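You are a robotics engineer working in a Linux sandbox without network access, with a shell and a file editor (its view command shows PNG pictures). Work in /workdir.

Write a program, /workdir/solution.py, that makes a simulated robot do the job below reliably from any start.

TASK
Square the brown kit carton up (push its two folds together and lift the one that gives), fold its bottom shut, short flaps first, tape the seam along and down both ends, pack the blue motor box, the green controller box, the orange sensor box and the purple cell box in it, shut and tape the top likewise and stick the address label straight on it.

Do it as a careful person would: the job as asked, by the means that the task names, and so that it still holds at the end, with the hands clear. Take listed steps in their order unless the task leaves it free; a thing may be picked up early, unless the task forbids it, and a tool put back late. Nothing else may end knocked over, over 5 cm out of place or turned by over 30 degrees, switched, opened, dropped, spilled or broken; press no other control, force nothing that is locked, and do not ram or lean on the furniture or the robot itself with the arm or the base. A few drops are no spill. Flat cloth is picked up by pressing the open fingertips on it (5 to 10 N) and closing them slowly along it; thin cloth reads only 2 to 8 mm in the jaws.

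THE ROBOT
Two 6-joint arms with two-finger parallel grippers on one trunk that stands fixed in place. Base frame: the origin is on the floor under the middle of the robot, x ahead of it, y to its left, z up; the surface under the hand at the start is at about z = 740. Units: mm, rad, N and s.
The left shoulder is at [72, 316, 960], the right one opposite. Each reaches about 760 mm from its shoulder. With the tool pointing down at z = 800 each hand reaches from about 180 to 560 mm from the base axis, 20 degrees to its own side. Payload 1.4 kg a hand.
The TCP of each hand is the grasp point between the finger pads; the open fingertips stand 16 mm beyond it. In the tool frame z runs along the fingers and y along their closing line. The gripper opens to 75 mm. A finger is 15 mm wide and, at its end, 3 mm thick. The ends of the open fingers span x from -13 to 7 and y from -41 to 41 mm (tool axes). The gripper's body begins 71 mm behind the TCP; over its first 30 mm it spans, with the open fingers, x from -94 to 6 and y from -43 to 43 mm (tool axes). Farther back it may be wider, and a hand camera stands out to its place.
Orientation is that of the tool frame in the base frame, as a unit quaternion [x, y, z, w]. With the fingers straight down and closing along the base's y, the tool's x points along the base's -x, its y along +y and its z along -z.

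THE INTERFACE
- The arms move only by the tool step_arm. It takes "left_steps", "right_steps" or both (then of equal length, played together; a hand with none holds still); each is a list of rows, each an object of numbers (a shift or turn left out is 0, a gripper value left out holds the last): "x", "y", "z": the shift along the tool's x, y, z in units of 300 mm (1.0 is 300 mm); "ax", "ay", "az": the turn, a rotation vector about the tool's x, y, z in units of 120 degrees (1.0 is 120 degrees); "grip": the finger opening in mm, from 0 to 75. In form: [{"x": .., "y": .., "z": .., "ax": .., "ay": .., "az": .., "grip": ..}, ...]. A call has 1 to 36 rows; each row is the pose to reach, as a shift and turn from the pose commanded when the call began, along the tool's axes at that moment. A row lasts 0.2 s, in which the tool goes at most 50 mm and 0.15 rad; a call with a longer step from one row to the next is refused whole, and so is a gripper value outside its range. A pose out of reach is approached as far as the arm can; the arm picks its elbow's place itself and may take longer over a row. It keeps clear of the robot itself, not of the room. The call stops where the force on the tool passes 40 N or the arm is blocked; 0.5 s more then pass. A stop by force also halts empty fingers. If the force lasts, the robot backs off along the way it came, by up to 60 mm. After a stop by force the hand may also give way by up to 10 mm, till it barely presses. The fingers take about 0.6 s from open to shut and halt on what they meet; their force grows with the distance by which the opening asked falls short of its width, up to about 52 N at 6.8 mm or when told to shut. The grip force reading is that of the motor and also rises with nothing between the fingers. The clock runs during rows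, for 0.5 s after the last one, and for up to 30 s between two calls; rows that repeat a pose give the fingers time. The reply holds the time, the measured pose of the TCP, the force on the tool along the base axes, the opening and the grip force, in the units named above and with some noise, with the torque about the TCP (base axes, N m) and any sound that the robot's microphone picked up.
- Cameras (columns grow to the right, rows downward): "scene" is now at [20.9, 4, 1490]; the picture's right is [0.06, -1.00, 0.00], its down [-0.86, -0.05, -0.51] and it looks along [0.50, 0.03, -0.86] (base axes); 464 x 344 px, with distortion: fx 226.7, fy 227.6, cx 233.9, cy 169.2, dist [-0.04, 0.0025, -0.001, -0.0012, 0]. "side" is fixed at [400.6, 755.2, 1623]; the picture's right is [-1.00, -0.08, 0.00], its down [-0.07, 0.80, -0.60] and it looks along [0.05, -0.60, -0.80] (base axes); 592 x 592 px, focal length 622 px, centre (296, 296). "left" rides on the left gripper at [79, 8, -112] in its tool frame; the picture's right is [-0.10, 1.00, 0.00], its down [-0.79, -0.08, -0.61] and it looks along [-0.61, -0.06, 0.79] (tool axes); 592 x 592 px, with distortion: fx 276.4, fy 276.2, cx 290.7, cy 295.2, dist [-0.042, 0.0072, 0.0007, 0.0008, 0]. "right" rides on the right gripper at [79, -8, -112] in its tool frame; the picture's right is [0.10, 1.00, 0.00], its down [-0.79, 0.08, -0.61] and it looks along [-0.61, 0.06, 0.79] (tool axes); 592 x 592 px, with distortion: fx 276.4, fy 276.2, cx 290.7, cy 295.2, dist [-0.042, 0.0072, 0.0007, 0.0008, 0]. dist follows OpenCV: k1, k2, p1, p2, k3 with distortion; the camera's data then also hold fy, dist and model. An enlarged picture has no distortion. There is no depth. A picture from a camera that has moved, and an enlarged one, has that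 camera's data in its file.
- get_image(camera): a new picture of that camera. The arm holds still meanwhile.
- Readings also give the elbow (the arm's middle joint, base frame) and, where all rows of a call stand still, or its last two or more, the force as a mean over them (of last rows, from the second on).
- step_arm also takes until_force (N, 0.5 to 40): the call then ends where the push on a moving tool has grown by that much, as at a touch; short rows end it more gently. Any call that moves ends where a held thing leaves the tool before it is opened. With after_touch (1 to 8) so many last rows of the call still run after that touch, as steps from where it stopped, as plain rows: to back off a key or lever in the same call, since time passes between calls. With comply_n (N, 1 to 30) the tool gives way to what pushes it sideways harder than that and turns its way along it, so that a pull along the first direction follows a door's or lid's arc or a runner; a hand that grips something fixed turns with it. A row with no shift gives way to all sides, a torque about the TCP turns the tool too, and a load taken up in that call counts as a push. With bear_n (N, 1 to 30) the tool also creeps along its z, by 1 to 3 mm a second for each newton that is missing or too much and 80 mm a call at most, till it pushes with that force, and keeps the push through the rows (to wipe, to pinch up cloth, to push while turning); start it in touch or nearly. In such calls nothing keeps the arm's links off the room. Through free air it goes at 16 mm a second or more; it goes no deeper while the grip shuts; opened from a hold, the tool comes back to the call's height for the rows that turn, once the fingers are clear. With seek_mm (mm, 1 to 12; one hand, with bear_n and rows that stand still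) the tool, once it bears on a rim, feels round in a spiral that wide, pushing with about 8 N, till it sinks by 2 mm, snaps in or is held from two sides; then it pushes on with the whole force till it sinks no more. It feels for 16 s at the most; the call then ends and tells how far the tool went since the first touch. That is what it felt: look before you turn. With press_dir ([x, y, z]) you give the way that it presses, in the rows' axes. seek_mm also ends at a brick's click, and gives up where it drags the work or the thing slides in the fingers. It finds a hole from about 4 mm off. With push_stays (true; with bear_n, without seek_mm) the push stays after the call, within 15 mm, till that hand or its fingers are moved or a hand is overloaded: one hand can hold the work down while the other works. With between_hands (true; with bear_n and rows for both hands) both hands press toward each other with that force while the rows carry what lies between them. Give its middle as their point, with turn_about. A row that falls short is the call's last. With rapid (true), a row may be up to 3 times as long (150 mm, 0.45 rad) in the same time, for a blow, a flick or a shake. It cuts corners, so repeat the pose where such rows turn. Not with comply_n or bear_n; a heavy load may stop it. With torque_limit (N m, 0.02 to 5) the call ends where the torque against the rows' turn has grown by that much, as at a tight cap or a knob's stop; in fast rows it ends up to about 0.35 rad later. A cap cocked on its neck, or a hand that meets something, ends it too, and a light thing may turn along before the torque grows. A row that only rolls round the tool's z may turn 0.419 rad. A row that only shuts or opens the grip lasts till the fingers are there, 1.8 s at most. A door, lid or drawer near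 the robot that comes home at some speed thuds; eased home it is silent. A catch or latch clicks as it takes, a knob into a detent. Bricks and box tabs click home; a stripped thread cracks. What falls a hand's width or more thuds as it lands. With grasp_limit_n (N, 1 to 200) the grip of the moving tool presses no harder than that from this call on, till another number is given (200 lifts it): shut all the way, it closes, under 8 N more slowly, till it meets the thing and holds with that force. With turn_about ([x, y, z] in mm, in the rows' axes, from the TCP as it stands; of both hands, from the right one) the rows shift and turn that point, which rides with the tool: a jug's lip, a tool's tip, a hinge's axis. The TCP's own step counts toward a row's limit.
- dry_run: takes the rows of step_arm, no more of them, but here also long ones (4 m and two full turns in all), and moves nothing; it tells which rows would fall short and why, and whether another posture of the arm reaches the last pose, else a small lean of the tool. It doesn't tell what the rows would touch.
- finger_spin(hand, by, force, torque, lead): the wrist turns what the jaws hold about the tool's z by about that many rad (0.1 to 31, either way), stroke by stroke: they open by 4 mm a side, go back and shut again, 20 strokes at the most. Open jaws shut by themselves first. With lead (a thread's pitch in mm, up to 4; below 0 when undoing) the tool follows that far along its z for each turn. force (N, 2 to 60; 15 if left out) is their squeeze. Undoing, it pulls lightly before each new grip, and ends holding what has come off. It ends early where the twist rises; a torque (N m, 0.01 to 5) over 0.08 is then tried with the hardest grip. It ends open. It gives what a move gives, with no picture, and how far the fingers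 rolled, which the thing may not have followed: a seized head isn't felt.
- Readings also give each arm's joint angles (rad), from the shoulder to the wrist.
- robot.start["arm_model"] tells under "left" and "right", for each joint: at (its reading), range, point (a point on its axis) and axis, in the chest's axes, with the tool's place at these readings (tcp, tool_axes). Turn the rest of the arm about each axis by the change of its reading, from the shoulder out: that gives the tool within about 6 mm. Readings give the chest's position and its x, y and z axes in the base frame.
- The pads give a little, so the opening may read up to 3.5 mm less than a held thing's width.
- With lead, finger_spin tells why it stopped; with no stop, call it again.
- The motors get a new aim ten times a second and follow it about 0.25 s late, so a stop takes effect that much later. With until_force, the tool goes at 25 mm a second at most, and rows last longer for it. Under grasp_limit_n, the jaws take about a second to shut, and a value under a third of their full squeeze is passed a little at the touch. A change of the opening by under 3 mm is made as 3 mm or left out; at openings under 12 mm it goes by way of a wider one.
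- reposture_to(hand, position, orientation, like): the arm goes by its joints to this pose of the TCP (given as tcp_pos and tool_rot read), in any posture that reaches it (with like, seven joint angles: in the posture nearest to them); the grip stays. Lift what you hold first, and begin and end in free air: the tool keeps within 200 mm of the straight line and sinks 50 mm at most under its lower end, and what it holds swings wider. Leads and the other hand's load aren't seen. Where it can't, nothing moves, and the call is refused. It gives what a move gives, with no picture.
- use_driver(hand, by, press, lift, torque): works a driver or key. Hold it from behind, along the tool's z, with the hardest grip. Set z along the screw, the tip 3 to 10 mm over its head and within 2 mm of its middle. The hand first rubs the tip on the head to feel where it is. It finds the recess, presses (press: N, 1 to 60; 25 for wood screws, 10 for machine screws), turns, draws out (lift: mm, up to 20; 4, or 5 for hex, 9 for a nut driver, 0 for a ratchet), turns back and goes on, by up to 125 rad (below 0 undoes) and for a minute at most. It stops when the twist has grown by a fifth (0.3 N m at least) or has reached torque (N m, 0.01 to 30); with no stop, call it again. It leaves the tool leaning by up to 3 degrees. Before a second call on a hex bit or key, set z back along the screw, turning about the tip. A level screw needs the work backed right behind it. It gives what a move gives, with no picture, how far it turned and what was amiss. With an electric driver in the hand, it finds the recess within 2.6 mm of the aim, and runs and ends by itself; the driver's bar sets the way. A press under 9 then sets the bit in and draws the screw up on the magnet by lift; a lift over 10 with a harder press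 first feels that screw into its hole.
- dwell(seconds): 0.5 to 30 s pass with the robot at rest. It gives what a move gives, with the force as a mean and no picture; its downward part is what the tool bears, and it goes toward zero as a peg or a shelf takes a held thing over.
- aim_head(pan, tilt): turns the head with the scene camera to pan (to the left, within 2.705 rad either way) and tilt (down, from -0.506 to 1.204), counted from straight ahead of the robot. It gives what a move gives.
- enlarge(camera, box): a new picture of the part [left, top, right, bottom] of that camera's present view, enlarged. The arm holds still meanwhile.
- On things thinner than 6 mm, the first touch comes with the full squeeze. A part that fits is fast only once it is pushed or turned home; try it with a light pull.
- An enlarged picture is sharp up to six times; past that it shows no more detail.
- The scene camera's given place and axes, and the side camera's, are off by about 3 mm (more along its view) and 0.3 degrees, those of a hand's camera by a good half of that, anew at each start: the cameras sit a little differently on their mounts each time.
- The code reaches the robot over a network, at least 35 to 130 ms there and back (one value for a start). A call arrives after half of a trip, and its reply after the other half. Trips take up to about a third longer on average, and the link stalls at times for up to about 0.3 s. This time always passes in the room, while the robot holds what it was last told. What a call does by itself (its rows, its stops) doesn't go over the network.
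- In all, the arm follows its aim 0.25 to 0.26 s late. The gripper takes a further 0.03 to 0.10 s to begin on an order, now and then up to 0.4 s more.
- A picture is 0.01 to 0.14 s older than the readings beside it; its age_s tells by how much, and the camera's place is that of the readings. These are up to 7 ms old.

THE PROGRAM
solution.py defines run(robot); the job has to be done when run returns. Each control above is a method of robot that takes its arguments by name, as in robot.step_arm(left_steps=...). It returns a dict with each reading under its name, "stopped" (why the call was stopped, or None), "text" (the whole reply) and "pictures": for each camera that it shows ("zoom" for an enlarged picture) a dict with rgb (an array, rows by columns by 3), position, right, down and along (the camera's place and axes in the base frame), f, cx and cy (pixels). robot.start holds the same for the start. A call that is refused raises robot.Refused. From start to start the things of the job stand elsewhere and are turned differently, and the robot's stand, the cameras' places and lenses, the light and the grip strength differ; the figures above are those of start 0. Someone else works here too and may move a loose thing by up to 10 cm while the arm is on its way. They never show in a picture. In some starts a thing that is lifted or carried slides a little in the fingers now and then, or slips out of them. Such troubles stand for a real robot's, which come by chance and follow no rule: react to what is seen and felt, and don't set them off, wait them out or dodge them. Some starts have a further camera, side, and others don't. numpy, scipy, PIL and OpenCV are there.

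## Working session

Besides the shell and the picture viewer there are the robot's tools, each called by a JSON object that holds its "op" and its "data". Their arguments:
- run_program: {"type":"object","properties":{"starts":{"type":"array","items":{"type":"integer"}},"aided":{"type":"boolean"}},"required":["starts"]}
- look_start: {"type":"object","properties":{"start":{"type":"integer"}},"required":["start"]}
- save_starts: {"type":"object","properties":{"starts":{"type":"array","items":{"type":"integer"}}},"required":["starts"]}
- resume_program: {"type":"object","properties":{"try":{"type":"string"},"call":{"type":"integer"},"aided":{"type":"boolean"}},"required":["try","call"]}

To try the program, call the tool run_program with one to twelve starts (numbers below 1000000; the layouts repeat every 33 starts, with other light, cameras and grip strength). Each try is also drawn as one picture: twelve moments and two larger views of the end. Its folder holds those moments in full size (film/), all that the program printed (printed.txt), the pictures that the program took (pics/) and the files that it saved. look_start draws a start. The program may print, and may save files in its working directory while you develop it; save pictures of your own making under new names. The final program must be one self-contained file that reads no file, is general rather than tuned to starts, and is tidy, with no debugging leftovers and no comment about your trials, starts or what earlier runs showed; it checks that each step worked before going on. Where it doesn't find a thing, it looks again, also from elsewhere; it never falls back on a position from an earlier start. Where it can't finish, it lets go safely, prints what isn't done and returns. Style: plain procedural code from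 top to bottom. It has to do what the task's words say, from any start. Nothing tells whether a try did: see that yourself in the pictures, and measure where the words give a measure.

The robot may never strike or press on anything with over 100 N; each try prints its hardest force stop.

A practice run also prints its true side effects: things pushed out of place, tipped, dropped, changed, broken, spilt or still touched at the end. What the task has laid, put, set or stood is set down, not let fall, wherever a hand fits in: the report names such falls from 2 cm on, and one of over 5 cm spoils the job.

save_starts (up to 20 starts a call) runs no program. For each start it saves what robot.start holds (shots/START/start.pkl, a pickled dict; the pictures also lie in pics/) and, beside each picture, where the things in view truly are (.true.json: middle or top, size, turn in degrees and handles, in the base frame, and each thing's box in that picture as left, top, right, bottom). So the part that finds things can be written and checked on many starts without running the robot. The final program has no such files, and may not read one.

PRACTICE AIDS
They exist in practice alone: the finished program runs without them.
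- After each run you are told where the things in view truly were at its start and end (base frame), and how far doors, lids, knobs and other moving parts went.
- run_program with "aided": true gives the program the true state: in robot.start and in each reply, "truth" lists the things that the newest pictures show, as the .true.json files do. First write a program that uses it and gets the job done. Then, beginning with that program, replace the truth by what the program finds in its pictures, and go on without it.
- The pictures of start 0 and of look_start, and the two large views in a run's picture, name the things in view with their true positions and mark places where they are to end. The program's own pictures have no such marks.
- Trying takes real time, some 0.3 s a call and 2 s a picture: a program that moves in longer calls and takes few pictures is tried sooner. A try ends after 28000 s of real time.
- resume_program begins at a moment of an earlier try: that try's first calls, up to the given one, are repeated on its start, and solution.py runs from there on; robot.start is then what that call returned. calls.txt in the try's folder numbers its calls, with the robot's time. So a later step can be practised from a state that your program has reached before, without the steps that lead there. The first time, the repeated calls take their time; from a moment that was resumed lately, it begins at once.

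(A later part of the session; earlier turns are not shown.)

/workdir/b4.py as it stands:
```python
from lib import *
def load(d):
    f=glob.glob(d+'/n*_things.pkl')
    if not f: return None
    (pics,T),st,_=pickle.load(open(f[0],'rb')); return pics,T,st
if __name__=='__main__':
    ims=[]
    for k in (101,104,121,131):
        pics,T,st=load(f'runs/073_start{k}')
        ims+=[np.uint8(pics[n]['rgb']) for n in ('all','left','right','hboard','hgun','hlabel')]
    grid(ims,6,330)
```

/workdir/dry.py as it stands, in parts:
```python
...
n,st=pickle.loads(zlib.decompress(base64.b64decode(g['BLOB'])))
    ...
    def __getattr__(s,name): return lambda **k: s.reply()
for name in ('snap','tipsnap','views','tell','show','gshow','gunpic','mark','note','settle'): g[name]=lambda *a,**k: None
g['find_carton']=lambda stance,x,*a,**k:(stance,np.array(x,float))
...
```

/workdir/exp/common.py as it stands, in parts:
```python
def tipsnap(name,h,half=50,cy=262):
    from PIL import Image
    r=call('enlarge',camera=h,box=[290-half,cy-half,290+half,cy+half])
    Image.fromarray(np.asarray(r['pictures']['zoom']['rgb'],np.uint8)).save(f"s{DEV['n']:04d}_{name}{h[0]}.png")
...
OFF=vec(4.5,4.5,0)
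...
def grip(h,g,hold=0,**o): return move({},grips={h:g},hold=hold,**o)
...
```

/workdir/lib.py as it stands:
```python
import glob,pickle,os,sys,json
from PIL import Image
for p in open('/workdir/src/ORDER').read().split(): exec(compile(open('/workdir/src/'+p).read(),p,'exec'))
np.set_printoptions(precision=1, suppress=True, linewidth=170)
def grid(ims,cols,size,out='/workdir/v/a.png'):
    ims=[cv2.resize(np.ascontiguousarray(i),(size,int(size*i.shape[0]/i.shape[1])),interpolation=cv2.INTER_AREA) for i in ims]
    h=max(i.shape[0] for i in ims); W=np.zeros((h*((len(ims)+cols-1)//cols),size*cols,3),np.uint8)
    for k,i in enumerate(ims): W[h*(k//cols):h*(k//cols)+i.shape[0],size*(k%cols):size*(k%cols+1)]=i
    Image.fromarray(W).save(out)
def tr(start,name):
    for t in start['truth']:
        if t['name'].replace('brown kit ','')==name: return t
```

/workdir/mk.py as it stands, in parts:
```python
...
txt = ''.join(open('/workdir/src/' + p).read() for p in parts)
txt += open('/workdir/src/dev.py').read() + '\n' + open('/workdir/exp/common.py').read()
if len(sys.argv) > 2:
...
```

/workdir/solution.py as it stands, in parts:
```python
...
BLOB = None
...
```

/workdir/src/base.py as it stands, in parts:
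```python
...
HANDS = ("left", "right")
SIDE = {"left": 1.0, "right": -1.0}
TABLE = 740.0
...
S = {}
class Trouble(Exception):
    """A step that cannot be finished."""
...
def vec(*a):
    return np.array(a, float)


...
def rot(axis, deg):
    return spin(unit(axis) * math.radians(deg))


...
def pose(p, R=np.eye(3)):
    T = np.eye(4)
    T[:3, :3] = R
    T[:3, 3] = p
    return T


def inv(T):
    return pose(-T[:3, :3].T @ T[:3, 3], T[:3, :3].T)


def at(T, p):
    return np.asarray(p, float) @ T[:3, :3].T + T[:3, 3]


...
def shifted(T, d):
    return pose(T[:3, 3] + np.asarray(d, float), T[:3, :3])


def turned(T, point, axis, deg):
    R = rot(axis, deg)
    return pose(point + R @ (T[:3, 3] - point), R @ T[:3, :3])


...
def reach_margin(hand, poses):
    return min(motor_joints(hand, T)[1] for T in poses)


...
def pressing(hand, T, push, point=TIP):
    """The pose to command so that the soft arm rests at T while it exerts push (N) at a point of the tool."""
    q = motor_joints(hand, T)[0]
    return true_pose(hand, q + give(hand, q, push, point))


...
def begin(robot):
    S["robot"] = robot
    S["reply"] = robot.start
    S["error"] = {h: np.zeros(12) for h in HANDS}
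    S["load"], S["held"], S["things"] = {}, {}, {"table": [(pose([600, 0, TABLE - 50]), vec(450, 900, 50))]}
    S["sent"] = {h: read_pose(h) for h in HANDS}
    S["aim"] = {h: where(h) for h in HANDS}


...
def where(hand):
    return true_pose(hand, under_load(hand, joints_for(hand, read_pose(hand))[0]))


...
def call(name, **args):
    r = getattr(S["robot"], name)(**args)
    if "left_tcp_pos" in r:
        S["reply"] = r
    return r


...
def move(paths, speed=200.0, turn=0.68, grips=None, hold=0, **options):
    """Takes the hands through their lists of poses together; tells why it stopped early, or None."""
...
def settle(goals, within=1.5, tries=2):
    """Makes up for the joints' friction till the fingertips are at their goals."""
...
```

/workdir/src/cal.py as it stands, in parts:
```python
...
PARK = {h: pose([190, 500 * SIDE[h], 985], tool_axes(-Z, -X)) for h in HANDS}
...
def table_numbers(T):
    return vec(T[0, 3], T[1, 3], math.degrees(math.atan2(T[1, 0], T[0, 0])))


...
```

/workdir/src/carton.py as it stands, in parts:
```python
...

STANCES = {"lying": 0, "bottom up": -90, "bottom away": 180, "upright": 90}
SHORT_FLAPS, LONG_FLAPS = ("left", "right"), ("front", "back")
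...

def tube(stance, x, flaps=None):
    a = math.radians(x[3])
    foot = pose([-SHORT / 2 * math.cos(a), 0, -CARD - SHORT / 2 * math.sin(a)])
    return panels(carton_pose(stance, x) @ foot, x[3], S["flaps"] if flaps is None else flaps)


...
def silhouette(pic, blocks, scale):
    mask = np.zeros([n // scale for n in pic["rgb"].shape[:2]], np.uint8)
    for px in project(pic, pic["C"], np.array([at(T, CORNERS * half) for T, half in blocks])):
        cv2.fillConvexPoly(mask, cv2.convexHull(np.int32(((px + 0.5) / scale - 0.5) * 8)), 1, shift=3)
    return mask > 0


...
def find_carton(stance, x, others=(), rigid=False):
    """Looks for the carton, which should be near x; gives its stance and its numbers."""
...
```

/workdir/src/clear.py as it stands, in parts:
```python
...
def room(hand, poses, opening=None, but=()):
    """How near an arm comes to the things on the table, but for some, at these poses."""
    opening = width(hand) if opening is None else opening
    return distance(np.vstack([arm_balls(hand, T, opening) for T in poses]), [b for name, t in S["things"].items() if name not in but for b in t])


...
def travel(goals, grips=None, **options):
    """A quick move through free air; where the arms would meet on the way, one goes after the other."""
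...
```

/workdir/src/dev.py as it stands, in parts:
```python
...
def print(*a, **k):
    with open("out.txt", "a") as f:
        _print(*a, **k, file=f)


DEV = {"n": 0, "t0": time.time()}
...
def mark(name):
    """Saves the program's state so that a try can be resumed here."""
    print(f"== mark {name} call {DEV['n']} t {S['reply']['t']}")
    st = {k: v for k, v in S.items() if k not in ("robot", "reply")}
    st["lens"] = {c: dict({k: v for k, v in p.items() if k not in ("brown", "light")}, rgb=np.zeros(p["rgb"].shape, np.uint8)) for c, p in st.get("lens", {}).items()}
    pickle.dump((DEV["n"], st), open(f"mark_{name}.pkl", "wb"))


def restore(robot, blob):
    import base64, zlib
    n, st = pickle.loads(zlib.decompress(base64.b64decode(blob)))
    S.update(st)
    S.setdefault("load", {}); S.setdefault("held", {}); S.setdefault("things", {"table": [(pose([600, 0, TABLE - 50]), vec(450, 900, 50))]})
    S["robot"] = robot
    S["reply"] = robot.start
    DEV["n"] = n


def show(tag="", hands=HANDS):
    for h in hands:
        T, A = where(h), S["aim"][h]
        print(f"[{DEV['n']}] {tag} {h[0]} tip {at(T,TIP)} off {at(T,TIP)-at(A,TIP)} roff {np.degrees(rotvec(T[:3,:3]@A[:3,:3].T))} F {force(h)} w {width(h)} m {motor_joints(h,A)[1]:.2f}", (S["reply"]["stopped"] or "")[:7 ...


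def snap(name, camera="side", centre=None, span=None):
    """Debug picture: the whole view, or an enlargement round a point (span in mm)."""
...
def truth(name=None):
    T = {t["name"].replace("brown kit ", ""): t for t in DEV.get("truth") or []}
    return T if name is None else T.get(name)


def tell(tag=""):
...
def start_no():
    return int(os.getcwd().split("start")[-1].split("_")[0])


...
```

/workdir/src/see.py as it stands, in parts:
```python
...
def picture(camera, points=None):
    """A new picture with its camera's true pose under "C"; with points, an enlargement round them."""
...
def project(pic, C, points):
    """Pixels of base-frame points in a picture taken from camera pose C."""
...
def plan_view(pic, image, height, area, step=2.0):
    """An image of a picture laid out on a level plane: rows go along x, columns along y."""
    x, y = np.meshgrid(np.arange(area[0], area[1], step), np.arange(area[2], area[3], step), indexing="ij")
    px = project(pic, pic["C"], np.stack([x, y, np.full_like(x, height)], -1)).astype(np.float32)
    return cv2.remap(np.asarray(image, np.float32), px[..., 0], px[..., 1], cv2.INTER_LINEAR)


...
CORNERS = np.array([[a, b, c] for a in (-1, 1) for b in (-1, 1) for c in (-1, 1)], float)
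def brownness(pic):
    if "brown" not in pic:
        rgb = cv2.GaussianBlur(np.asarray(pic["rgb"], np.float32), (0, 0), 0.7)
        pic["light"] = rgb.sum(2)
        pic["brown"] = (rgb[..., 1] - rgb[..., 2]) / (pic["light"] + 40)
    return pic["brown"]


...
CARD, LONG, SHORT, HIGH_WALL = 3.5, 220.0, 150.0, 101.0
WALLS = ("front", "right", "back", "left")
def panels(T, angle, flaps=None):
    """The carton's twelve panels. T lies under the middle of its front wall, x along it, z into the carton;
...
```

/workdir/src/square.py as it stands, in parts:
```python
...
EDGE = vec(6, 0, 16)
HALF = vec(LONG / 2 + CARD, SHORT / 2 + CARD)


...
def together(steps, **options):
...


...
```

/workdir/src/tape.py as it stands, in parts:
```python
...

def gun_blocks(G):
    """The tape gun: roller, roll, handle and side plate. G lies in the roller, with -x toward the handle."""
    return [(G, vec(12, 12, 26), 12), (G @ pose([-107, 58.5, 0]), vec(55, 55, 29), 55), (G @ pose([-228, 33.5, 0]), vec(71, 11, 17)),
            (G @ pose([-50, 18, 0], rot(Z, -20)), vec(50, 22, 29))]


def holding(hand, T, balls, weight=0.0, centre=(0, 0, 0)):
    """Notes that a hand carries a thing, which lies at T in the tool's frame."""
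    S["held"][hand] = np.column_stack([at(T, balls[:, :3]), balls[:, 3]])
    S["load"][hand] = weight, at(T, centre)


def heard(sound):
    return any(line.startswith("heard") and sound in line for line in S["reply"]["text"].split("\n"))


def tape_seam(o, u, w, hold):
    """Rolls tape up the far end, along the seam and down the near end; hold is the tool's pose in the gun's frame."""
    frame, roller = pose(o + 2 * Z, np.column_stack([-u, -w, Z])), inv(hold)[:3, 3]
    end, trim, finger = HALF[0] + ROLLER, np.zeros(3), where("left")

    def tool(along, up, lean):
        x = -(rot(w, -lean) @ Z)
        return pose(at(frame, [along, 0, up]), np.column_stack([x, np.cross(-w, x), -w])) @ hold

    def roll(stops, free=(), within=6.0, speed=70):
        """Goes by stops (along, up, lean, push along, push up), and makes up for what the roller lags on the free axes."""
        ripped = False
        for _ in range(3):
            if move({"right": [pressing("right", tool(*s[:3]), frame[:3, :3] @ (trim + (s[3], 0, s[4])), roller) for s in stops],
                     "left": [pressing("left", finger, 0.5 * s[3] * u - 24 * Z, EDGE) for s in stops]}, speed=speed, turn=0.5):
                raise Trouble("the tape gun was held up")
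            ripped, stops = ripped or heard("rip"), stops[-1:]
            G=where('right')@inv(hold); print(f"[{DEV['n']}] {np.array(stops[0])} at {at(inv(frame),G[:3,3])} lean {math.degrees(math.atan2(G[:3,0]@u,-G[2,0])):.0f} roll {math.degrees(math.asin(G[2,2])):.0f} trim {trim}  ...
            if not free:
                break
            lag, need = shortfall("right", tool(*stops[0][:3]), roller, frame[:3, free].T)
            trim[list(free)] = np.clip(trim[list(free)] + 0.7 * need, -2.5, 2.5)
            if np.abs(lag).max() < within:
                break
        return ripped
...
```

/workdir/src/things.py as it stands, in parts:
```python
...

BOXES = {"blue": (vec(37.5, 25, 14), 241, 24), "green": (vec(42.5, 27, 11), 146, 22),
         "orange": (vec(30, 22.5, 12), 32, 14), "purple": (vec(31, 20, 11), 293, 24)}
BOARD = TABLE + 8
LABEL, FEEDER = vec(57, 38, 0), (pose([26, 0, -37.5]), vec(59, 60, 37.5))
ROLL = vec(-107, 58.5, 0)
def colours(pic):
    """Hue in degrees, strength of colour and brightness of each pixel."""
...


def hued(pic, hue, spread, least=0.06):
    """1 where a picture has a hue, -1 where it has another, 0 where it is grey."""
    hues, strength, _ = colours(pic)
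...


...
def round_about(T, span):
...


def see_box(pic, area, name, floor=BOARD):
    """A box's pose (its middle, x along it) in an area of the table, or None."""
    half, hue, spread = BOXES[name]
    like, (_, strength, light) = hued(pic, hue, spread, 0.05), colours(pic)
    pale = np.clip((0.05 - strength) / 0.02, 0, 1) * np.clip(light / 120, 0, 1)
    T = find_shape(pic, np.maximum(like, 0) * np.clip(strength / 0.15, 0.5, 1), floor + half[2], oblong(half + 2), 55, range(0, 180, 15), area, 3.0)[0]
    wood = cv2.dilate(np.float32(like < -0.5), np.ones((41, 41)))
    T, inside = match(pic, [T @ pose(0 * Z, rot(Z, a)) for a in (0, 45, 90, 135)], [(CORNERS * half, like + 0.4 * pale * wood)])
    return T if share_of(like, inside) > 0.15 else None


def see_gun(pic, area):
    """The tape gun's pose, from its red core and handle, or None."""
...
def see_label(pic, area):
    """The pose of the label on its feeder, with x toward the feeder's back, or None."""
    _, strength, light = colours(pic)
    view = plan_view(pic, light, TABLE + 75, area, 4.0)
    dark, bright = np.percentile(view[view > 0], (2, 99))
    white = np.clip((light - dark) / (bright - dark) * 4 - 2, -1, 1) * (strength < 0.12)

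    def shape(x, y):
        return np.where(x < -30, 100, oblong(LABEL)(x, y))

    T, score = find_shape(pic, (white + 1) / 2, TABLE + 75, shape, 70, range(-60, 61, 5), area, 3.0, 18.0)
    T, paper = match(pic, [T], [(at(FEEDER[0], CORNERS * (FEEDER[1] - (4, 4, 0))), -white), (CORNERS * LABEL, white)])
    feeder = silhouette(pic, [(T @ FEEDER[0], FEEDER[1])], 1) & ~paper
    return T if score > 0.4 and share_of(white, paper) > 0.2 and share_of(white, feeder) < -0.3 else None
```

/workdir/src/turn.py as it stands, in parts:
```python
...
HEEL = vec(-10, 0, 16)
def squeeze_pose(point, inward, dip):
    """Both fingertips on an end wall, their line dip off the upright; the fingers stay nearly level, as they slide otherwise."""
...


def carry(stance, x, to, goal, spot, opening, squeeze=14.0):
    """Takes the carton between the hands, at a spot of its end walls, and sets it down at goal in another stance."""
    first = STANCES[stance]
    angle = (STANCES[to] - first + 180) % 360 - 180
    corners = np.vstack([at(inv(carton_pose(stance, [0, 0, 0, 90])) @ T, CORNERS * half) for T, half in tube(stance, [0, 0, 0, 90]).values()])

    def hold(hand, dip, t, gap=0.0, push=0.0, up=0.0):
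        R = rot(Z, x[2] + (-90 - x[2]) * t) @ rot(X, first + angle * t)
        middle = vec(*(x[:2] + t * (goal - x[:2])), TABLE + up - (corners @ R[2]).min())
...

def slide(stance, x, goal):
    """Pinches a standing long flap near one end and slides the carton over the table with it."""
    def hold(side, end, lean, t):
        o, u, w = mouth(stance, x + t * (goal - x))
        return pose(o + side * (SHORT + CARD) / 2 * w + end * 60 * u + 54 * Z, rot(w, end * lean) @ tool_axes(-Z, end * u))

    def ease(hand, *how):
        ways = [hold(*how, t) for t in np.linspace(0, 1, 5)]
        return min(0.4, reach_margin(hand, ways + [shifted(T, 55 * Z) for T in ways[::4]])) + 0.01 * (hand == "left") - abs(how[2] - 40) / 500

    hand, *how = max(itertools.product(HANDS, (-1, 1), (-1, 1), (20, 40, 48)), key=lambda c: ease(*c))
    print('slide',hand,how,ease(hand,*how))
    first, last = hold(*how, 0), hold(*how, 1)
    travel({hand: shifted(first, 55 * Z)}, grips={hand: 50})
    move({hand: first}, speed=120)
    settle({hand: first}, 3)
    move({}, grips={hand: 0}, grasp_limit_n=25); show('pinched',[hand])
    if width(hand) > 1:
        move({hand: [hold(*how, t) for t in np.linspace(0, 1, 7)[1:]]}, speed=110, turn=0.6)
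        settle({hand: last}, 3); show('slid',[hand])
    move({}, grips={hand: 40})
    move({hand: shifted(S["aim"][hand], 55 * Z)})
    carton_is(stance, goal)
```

View /workdir/v/a.png

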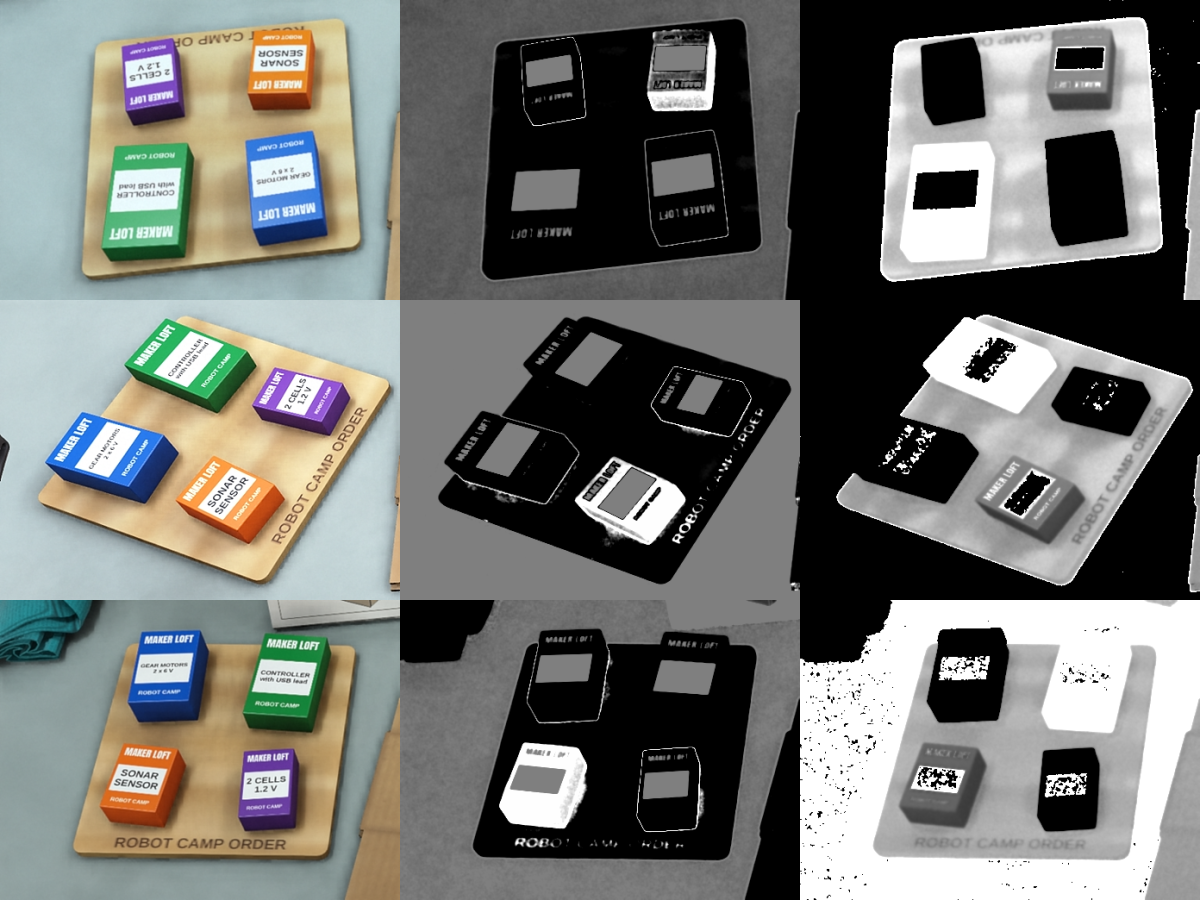

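```bash
cd /workdir && python3 - <<'E'
s=open('src/things.py').read()
s=s.replace('''BOXES = {"blue": (vec(37.5, 25, 14), 241, 24), "green": (vec(42.5, 27, 11), 146, 22),
         "orange": (vec(30, 22.5, 12), 32, 14), "purple": (vec(31, 20, 11), 293, 24)}''','''BOXES = {"blue": (vec(37.5, 25, 14), 241, 18), "green": (vec(42.5, 27, 11), 146, 17),
         "orange": (vec(30, 22.5, 12), 33, 10), "purple": (vec(31, 20, 11), 293, 18)}''')
s=s.replace('''    like, (_, strength, light) = hued(pic, hue, spread, 0.05), colours(pic)
''','''    _, strength, light = colours(pic)
    like = hued(pic, hue, spread + np.interp(strength, (0.18, 0.24), (0, 10)), 0.05)
    like[silhouette(pic, [(T, size + 4) for T, size in hidden], 1)] = 0
''').replace("def see_box(pic, area, name, floor=BOARD):","def see_box(pic, area, name, hidden=(), floor=BOARD):").replace("np.clip(strength / 0.15, 0.5, 1)","np.clip(strength / 0.25, 0.3, 1)")
open('src/things.py','w').write(s)
s=open('src/carton.py').read()
s=s.replace('''    for px in project(pic, pic["C"], np.array([at(T, CORNERS * half) for T, half in blocks])):''','''    for px in project(pic, pic["C"], np.array([at(T, CORNERS * half) for T, half in blocks]).reshape(-1, 8, 3)):''')
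open('src/carton.py','w').write(s)
E
python3 b6.py | cut -c1-62 | awk '{print}' | python3 -c "
import sys,re
for l in sys.stdin:
    v=[x.split() for x in l[3:].split('|')]
    if any('None' in x or max(abs(float(y)) for y in x[:3])>6.5 for x in v): print(l.rstrip())"
cat > b8.py <<'E'
from b4 import *
ims=[]
for k in (101,104,109,117,121,131):
    pics,T,st=load(f'runs/073_start{k}'); p=pics['all']
    v=np.uint8(np.dstack([plan_view(p,p['rgb'][...,c],740,(100,1000,-700,700),2.5) for c in range(3)]))[::-1,::-1].copy()
    for x in range(200,1000,100): cv2.line(v,(0,int((1000-x)/2.5)),(560,int((1000-x)/2.5)),(0,0,255) if x==600 else (0,255,0),1)
    cv2.line(v,(280,0),(280,360),(0,255,0),1); ims.append(v)
grid(ims,3,560)
E
python3 b8.py
```

```text
      3  -0 -0.7 |  5  -0 -1.2 |  3  -0 -0.4 |  7  -1  3.2  L
117  -2  -0 -1.4 | -1   2  0.8 |-205 264 -1.0 | -2   1 -6.0  G
     10  -2  0.9 |  7  -2 -0.4 |  7  -0 -0.6 |  6   0 -1.5  L
     -2   1 -0.6 |    None     | -2   1 -1.4 |  2   2 -0.8  L
```

View /workdir/v/a.png

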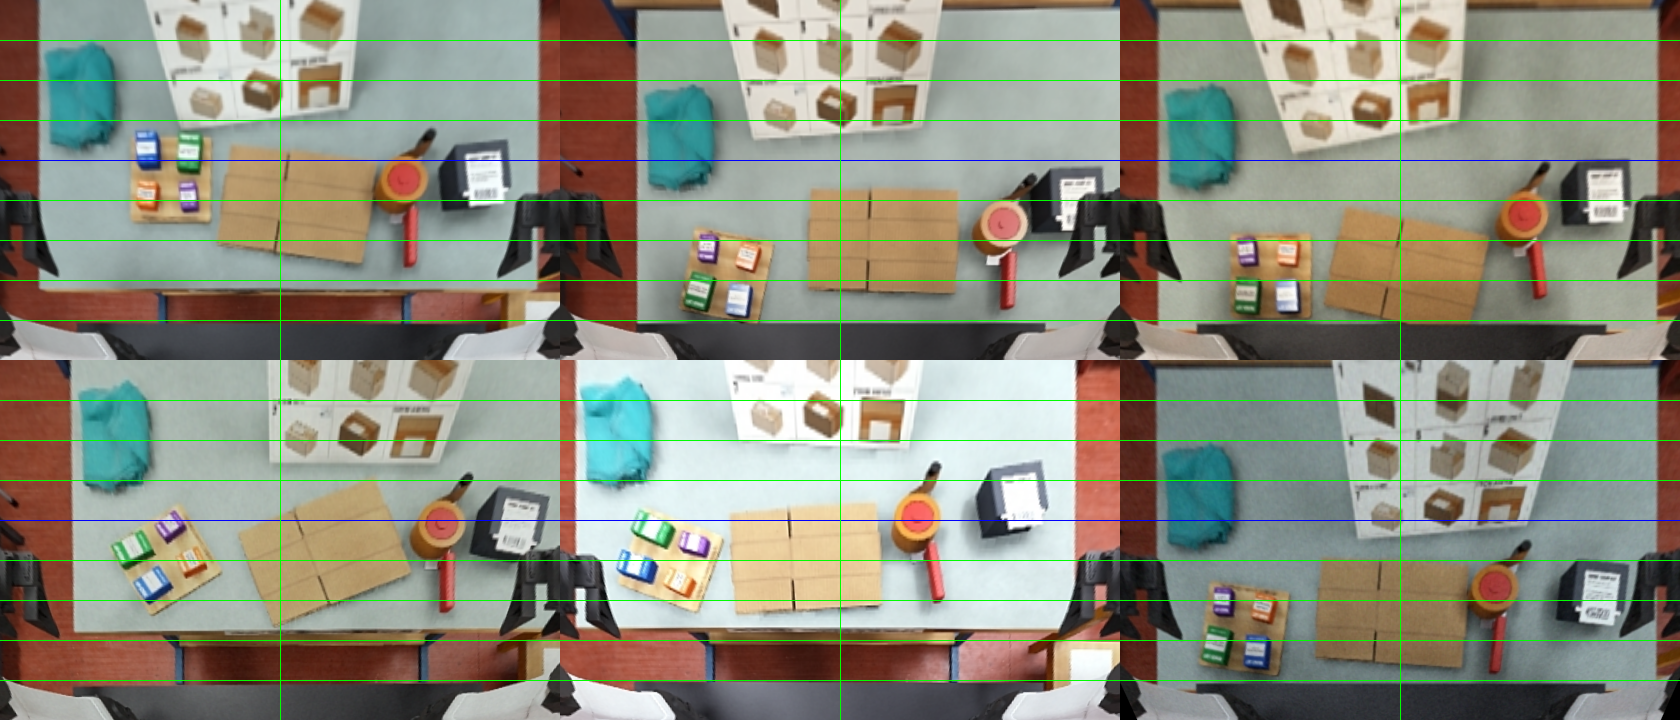

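```bash
cd /workdir && python3 - <<'E'
s=open('src/carton.py').read()
a=s.index('STANCES ='); b=s.index('def tube')
s=s[:a]+'''STANCES = {"lying": rot(X, 0), "bottom up": rot(X, -90), "bottom away": rot(X, 180), "upright": rot(X, 90), "on end": rot(Y, -90) @ rot(X, -90)}
SHORT_FLAPS, LONG_FLAPS = ("left", "right"), ("front", "back")
BOTTOM, TOP = -1, 1
HALF = vec(LONG / 2 + CARD, SHORT / 2 + CARD)


def carton_pose(stance, x):
    """The pose of the carton's middle from its x, y, turn and the angle between its walls."""
    lying = CARD + SHORT / 2 * math.sin(math.radians(x[3]))
    height = {"bottom up": HIGH_WALL / 2 + 77, "upright": (HIGH_WALL + CARD) / 2, "on end": HALF[0]}.get(stance, lying)
    return pose([x[0], x[1], TABLE + height], rot(Z, x[2]) @ STANCES[stance])


'''+s[b:]
open('src/carton.py','w').write(s)
s=open('src/square.py').read()
s=s.replace("HALF = vec(LONG / 2 + CARD, SHORT / 2 + CARD)\n","")
open('src/square.py','w').write(s)

s=open('src/things.py').read()
s=s.replace("np.maximum(like, 0) * np.clip(strength / 0.25, 0.3, 1), floor","np.maximum(like, 0) * (hues % 360 > 22) * np.clip(strength / 0.25, 0.3, 1), floor").replace('''    _, strength, light = colours(pic)
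    like = hued(pic, hue, spread +''','''    hues, strength, light = colours(pic)
    like = hued(pic, hue, spread +''')
s+='''

def gun_blocks(G):
    """The tape gun: roller, roll, handle and side plate. G lies in the roller, with -x toward the handle."""
    return [(G, vec(12, 12, 26), 12), (G @ pose(ROLL), vec(55, 55, 29), 55), (G @ pose([-228, 33.5, 0]), vec(71, 11, 17)),
            (G @ pose([-50, 18, 0], rot(Z, -20)), vec(50, 22, 29))]


def it_is(name, T):
    """Notes where a thing lies, and gives that pose."""
    S["places"][name] = T
    S["things"][name] = gun_blocks(T) if name == "gun" else [(T, LABEL), (T @ FEEDER[0], FEEDER[1])] if name == "label" else [(T, BOXES[name][0])]
    return T


def see(name, pic, area):
    if name in BOXES:
        return see_box(pic, area, name, S["things"].get("carton", ()))
    return see_gun(pic, area) if name == "gun" else see_label(pic, area)


def find(name, area):
    """Looks for a thing in an area with the head's camera, then all over the table, then with the head turned."""
    travel(PARK)
    side = 1 if name in BOXES else -1
    for pan, region in ((0.0, area), (0.0, (190, 720, -660, 660)), (0.35 * side, (190, 720, -660, 660))):
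        if pan:
            call("aim_head", pan=pan, tilt=1.04)
            picture("scene")
        T = see(name, picture("scene", [[x, y, z] for x in region[:2] for y in region[2:] for z in (TABLE, TABLE + 75)]), region)
        if T is not None:
            middle = T @ pose(ROLL - (35, 0, 0)) if name == "gun" else T
            T = see(name, picture("scene", at(middle, CORNERS * (170 if name == "gun" else 90, 90, 40))), round_about(middle, 170))
        if pan:
            call("aim_head", pan=0.0, tilt=1.04)
            picture("scene")
        if T is not None:
            report_thing(name, T)
            return it_is(name, T)
    raise Trouble(f"I can't find the {name}" + " box" * (name in BOXES))


def find_easel(pic):
    """The leaning sheet behind the carton, from the nearest of its brown drawings."""
    brown = (brownness(pic) > 0.05) & ~silhouette(pic, [(T, half + 16) for name, blocks in S["things"].items() if name != "table" for T, half, *_ in blocks], 1)
    rows = np.flatnonzero(plan_view(pic, brown, TABLE, (500, 900, -220, 80), 4.0).mean(1) > 0.08)
    foot = 500 + 4 * rows[0] - 25 if len(rows) else 900
    S["things"]["easel"] = [(pose([foot, 0, TABLE], rot(Y, 33)) @ pose([20, 0, 150]), vec(20, 350, 160))]


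def survey(flat):
    """Finds all the things round the flat carton."""
    S["things"]["carton"] = list(panels(flat, 2).values())
    find("gun", (250, 700, -560, -120))
    find("label", (300, 700, -640, -320))
    area = (200, 680, 100, 600)
    for name in ("purple", "green", "blue", "orange"):
        find(name, area)
        area = round_about(pose(np.mean([T[:3, 3] for name, T in S["places"].items() if name in BOXES], 0)), 200)
    find_easel(picture("scene"))
'''
open('src/things.py','w').write(s)
s=open('src/base.py').read()
s=s.replace('''S["load"], S["held"], S["things"] = {}, {}, {"table"''','''S["load"], S["held"], S["places"], S["flaps"] = {}, {}, {}, {}
    S["things"] = {"table"''')
open('src/base.py','w').write(s)
s=open('src/dev.py').read()
s=s.replace('S.setdefault("load", {});','S.setdefault("places", {}); S.setdefault("load", {});')
s+='''

def report_thing(name, T):
    t = next((t for n, t in truth().items() if n.startswith({"gun": "red tape", "label": "address"}.get(name, name))), None)
    x = table_numbers(T @ pose([-141.5, 50.5, 0]) if name == "gun" else T)
    print(f"[{DEV['n']}] SEEN {name} {x}", t and (t["centre"], t["yaw"], t["tilt"]))
'''
open('src/dev.py','w').write(s)
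s=open('src/tape.py').read()
a=s.index('def gun_blocks'); b=s.index('def holding')
s=s[:a]+s[b:]
open('src/tape.py','w').write(s)

s=open('src/turn.py').read()
a=s.index('def carry('); b=s.index('def slide(')
s=s[:a]+'''def quarter_turn(stance, x, yaw, angle, spot, goal, squeeze=14.0):
    """Takes the carton between the hands, turns it to a yaw that has two walls facing them, tips it over ahead (angle 90)
    or back (-90) and sets it down at goal. They take it at a spot so far ahead of and above its middle."""
    first, skew = carton_pose(stance, x), (x[2] - yaw + 90) % 180 - 90
    level = pose(first[:3, 3], rot(Z, skew))
    corners = np.vstack([at(inv(level) @ T, CORNERS * half) for T, half in tube(stance, x).values()])
    half = HALF[int(yaw == 0)]

    def hold(hand, dip, t, straight=1.0, gap=0.0, push=0.0, up=0.0):
        R = rot(Z, skew * (1 - straight)) @ rot(Y, angle * t)
        middle = vec(*(x[:2] + (straight, t) * (goal - x[:2])[::-1])[::-1], 0)
        middle = vec(x[0] + t * (goal[0] - x[0]), x[1] + straight * (goal[1] - x[1]), TABLE + up - (corners @ R[2]).min())
        inward, facing = -SIDE[hand] * R[:, 1], -SIDE[hand] * rot(Z, np.clip(skew, -6, 6) * (1 - straight)) @ Y
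        shear = -spot[1] / math.tan(math.radians(x[3])) if push == 0 and t == 0 and stance == "lying" else 0
        point = middle + R @ vec(spot[0], shear, spot[1]) - (half + gap + 20 * np.linalg.norm(inward - facing)) * inward
        return pressing(hand, squeeze_pose(point, facing, dip), push * inward + 0.03 * up * Z, HEEL)

    def dip_at(hand, t):
        steep = (angle < 0) == (t == 0)
        good = [d for d in (range(114, 89, -3) if steep else range(12, 49, 3))
                if reach_margin(hand, [hold(hand, d, t, t, 25, 0, 30), hold(hand, d, t, t, 18), hold(hand, d, t, 1, 0, squeeze, 25)]) > 0.05]
        if not good:
            raise Trouble("the carton is out of the hands' reach")
        return good[0]

    ends = {h: (dip_at(h, 0), dip_at(h, 1)) for h in HANDS}
    sweep = np.sign(angle) * min(abs(angle), *(abs(b - a) for a, b in ends.values()))
    start = {h: (a + b - sweep) / 2 for h, (a, b) in ends.items()}

    def both(t, straight=1.0, **how):
        return {h: hold(h, start[h] + sweep * t, t, straight, **how) for h in HANDS}

    print('dips',ends,sweep,start,'room',[[round(room(h,[both(t,t,gap=g)[h] for g in (0,25)],40,['carton'])) for t in (0,1)] for h in HANDS])
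    travel(both(0, 0, gap=28, up=70), grips={h: 40 for h in HANDS})
    together([both(0, 0, gap=25, up=4), both(0, 0, gap=18)], speed=120)
    settle(both(0, 0, gap=18), 2.5)
    together([both(0, 0), both(0, 0, push=0.6 * squeeze), both(0, 0.5, push=0.6 * squeeze), both(0, push=squeeze), both(0, push=squeeze, up=25)], speed=80); show('lifted'); film('li')
    together([both(t, push=squeeze, up=25) for t in np.linspace(0, 1, 7)[1:]], speed=120); show('turned'); film('tu')
    together([both(1, push=squeeze * 0.7, up=-6)], speed=60); show('down'); film('do')
    together([both(1), both(1, gap=25, up=30)], speed=100)
    S["things"]["carton"] = [(pose([*goal, TABLE], rot(Y, angle)) @ pose(0 * Z), vec(1, 1, 1))]
    ahead = corners @ rot(Y, angle).T
    S["things"]["carton"] = [(pose(vec(*goal, TABLE - ahead[:, 2].min()) + (ahead.max(0) + ahead.min(0)) / 2), np.ptp(ahead, axis=0) / 2)]


'''+s[b:]
s=s.replace('''        middle = vec(*(x[:2] + (straight, t) * (goal - x[:2])[::-1])[::-1], 0)\n''','').replace('''    S["things"]["carton"] = [(pose([*goal, TABLE], rot(Y, angle)) @ pose(0 * Z), vec(1, 1, 1))]\n''','')
open('src/turn.py','w').write(s)
open('src/dev.py','a').write('''

def film(name, centre=(430, 0, 860), span=560):
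    if DEV.get("film"):
        snap(name, "side" if "side" in DEV.setdefault("cams", list(S["robot"].start["pictures"]) + ["side"] * (start_no() == 45)) else "scene", vec(*centre), span); tell(name)
''')
s=open('dry.py').read()
s=s.replace("('snap',","('film','survey','find_easel','snap',")
open('dry.py','w').write(s)
E
cat > exp/w1.py <<'E'
def run(robot):
    restore(robot,BLOB); st,x='bottom up',S['x']; hold=S['hold']; DEV['film']=True
    tipsnap('held','right',290,290)
    L=where('left'); move({'left':[L,shifted(L,50*Z+40*Y)]}); 
    G2=pose(vec(423,-271,769)+OFF,rot(Z,60))@pose([141.5,-50.5,0])
    travel({'left':PARK['left'],'right':shifted(G2@hold,70*Z)})
    move({'right':shifted(G2@hold,1*Z)},speed=80); show('down',['right'])
    S['load'],S['held']={},{}
    grip('right',50); move({'right':shifted(G2@hold,70*Z)}); it_is('gun',G2)
    S['flaps']={(w,-1):90 for w in WALLS}
    st,x=find_carton(st,x,rigid=True)
    if S['reply']['text']:
        keep=S['things']['carton']; survey(pose([0,0,0])); S['things']['carton']=keep; print(S['things']['easel'][0][0][:3,3])
        e=S['things']['easel'][0][0]; snap('sheet','scene',at(e,[0,0,-50]),560)
    S['x']=x; mark('rest')
    quarter_turn(st,x,0,-90,(30,33),vec(430,45))
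    st,x=find_carton('on end',vec(430,45,0,90),rigid=True); S['x']=x; mark('onend')
    quarter_turn(st,x,0,-90,(26,30),vec(430,45))
    st,x=find_carton('upright',vec(430,45,0,90),rigid=True); S['x']=x; mark('upright'); film('end')
E
./mk.py exp/w1.py 072 taped && ./dry.py | cut -c1-200 | tail
```

```text
resume 072_start45 call 206
dips {'left': (99, 24), 'right': (114, 21)} -75 {'left': np.float64(99.0), 'right': np.float64(105.0)} room [[81, 105], [24, 52]]
tight route left -1000 22
TROUBLE the left hand can't reach [492. 125. 975.] with joints [   4.   49.   58.   91.   13. -105.] [('run', 'quarter_turn(st,x,0,-90,(30,33),vec(430,45))'), ('quarter_turn', 'travel(both(0, 0, gap=2
```

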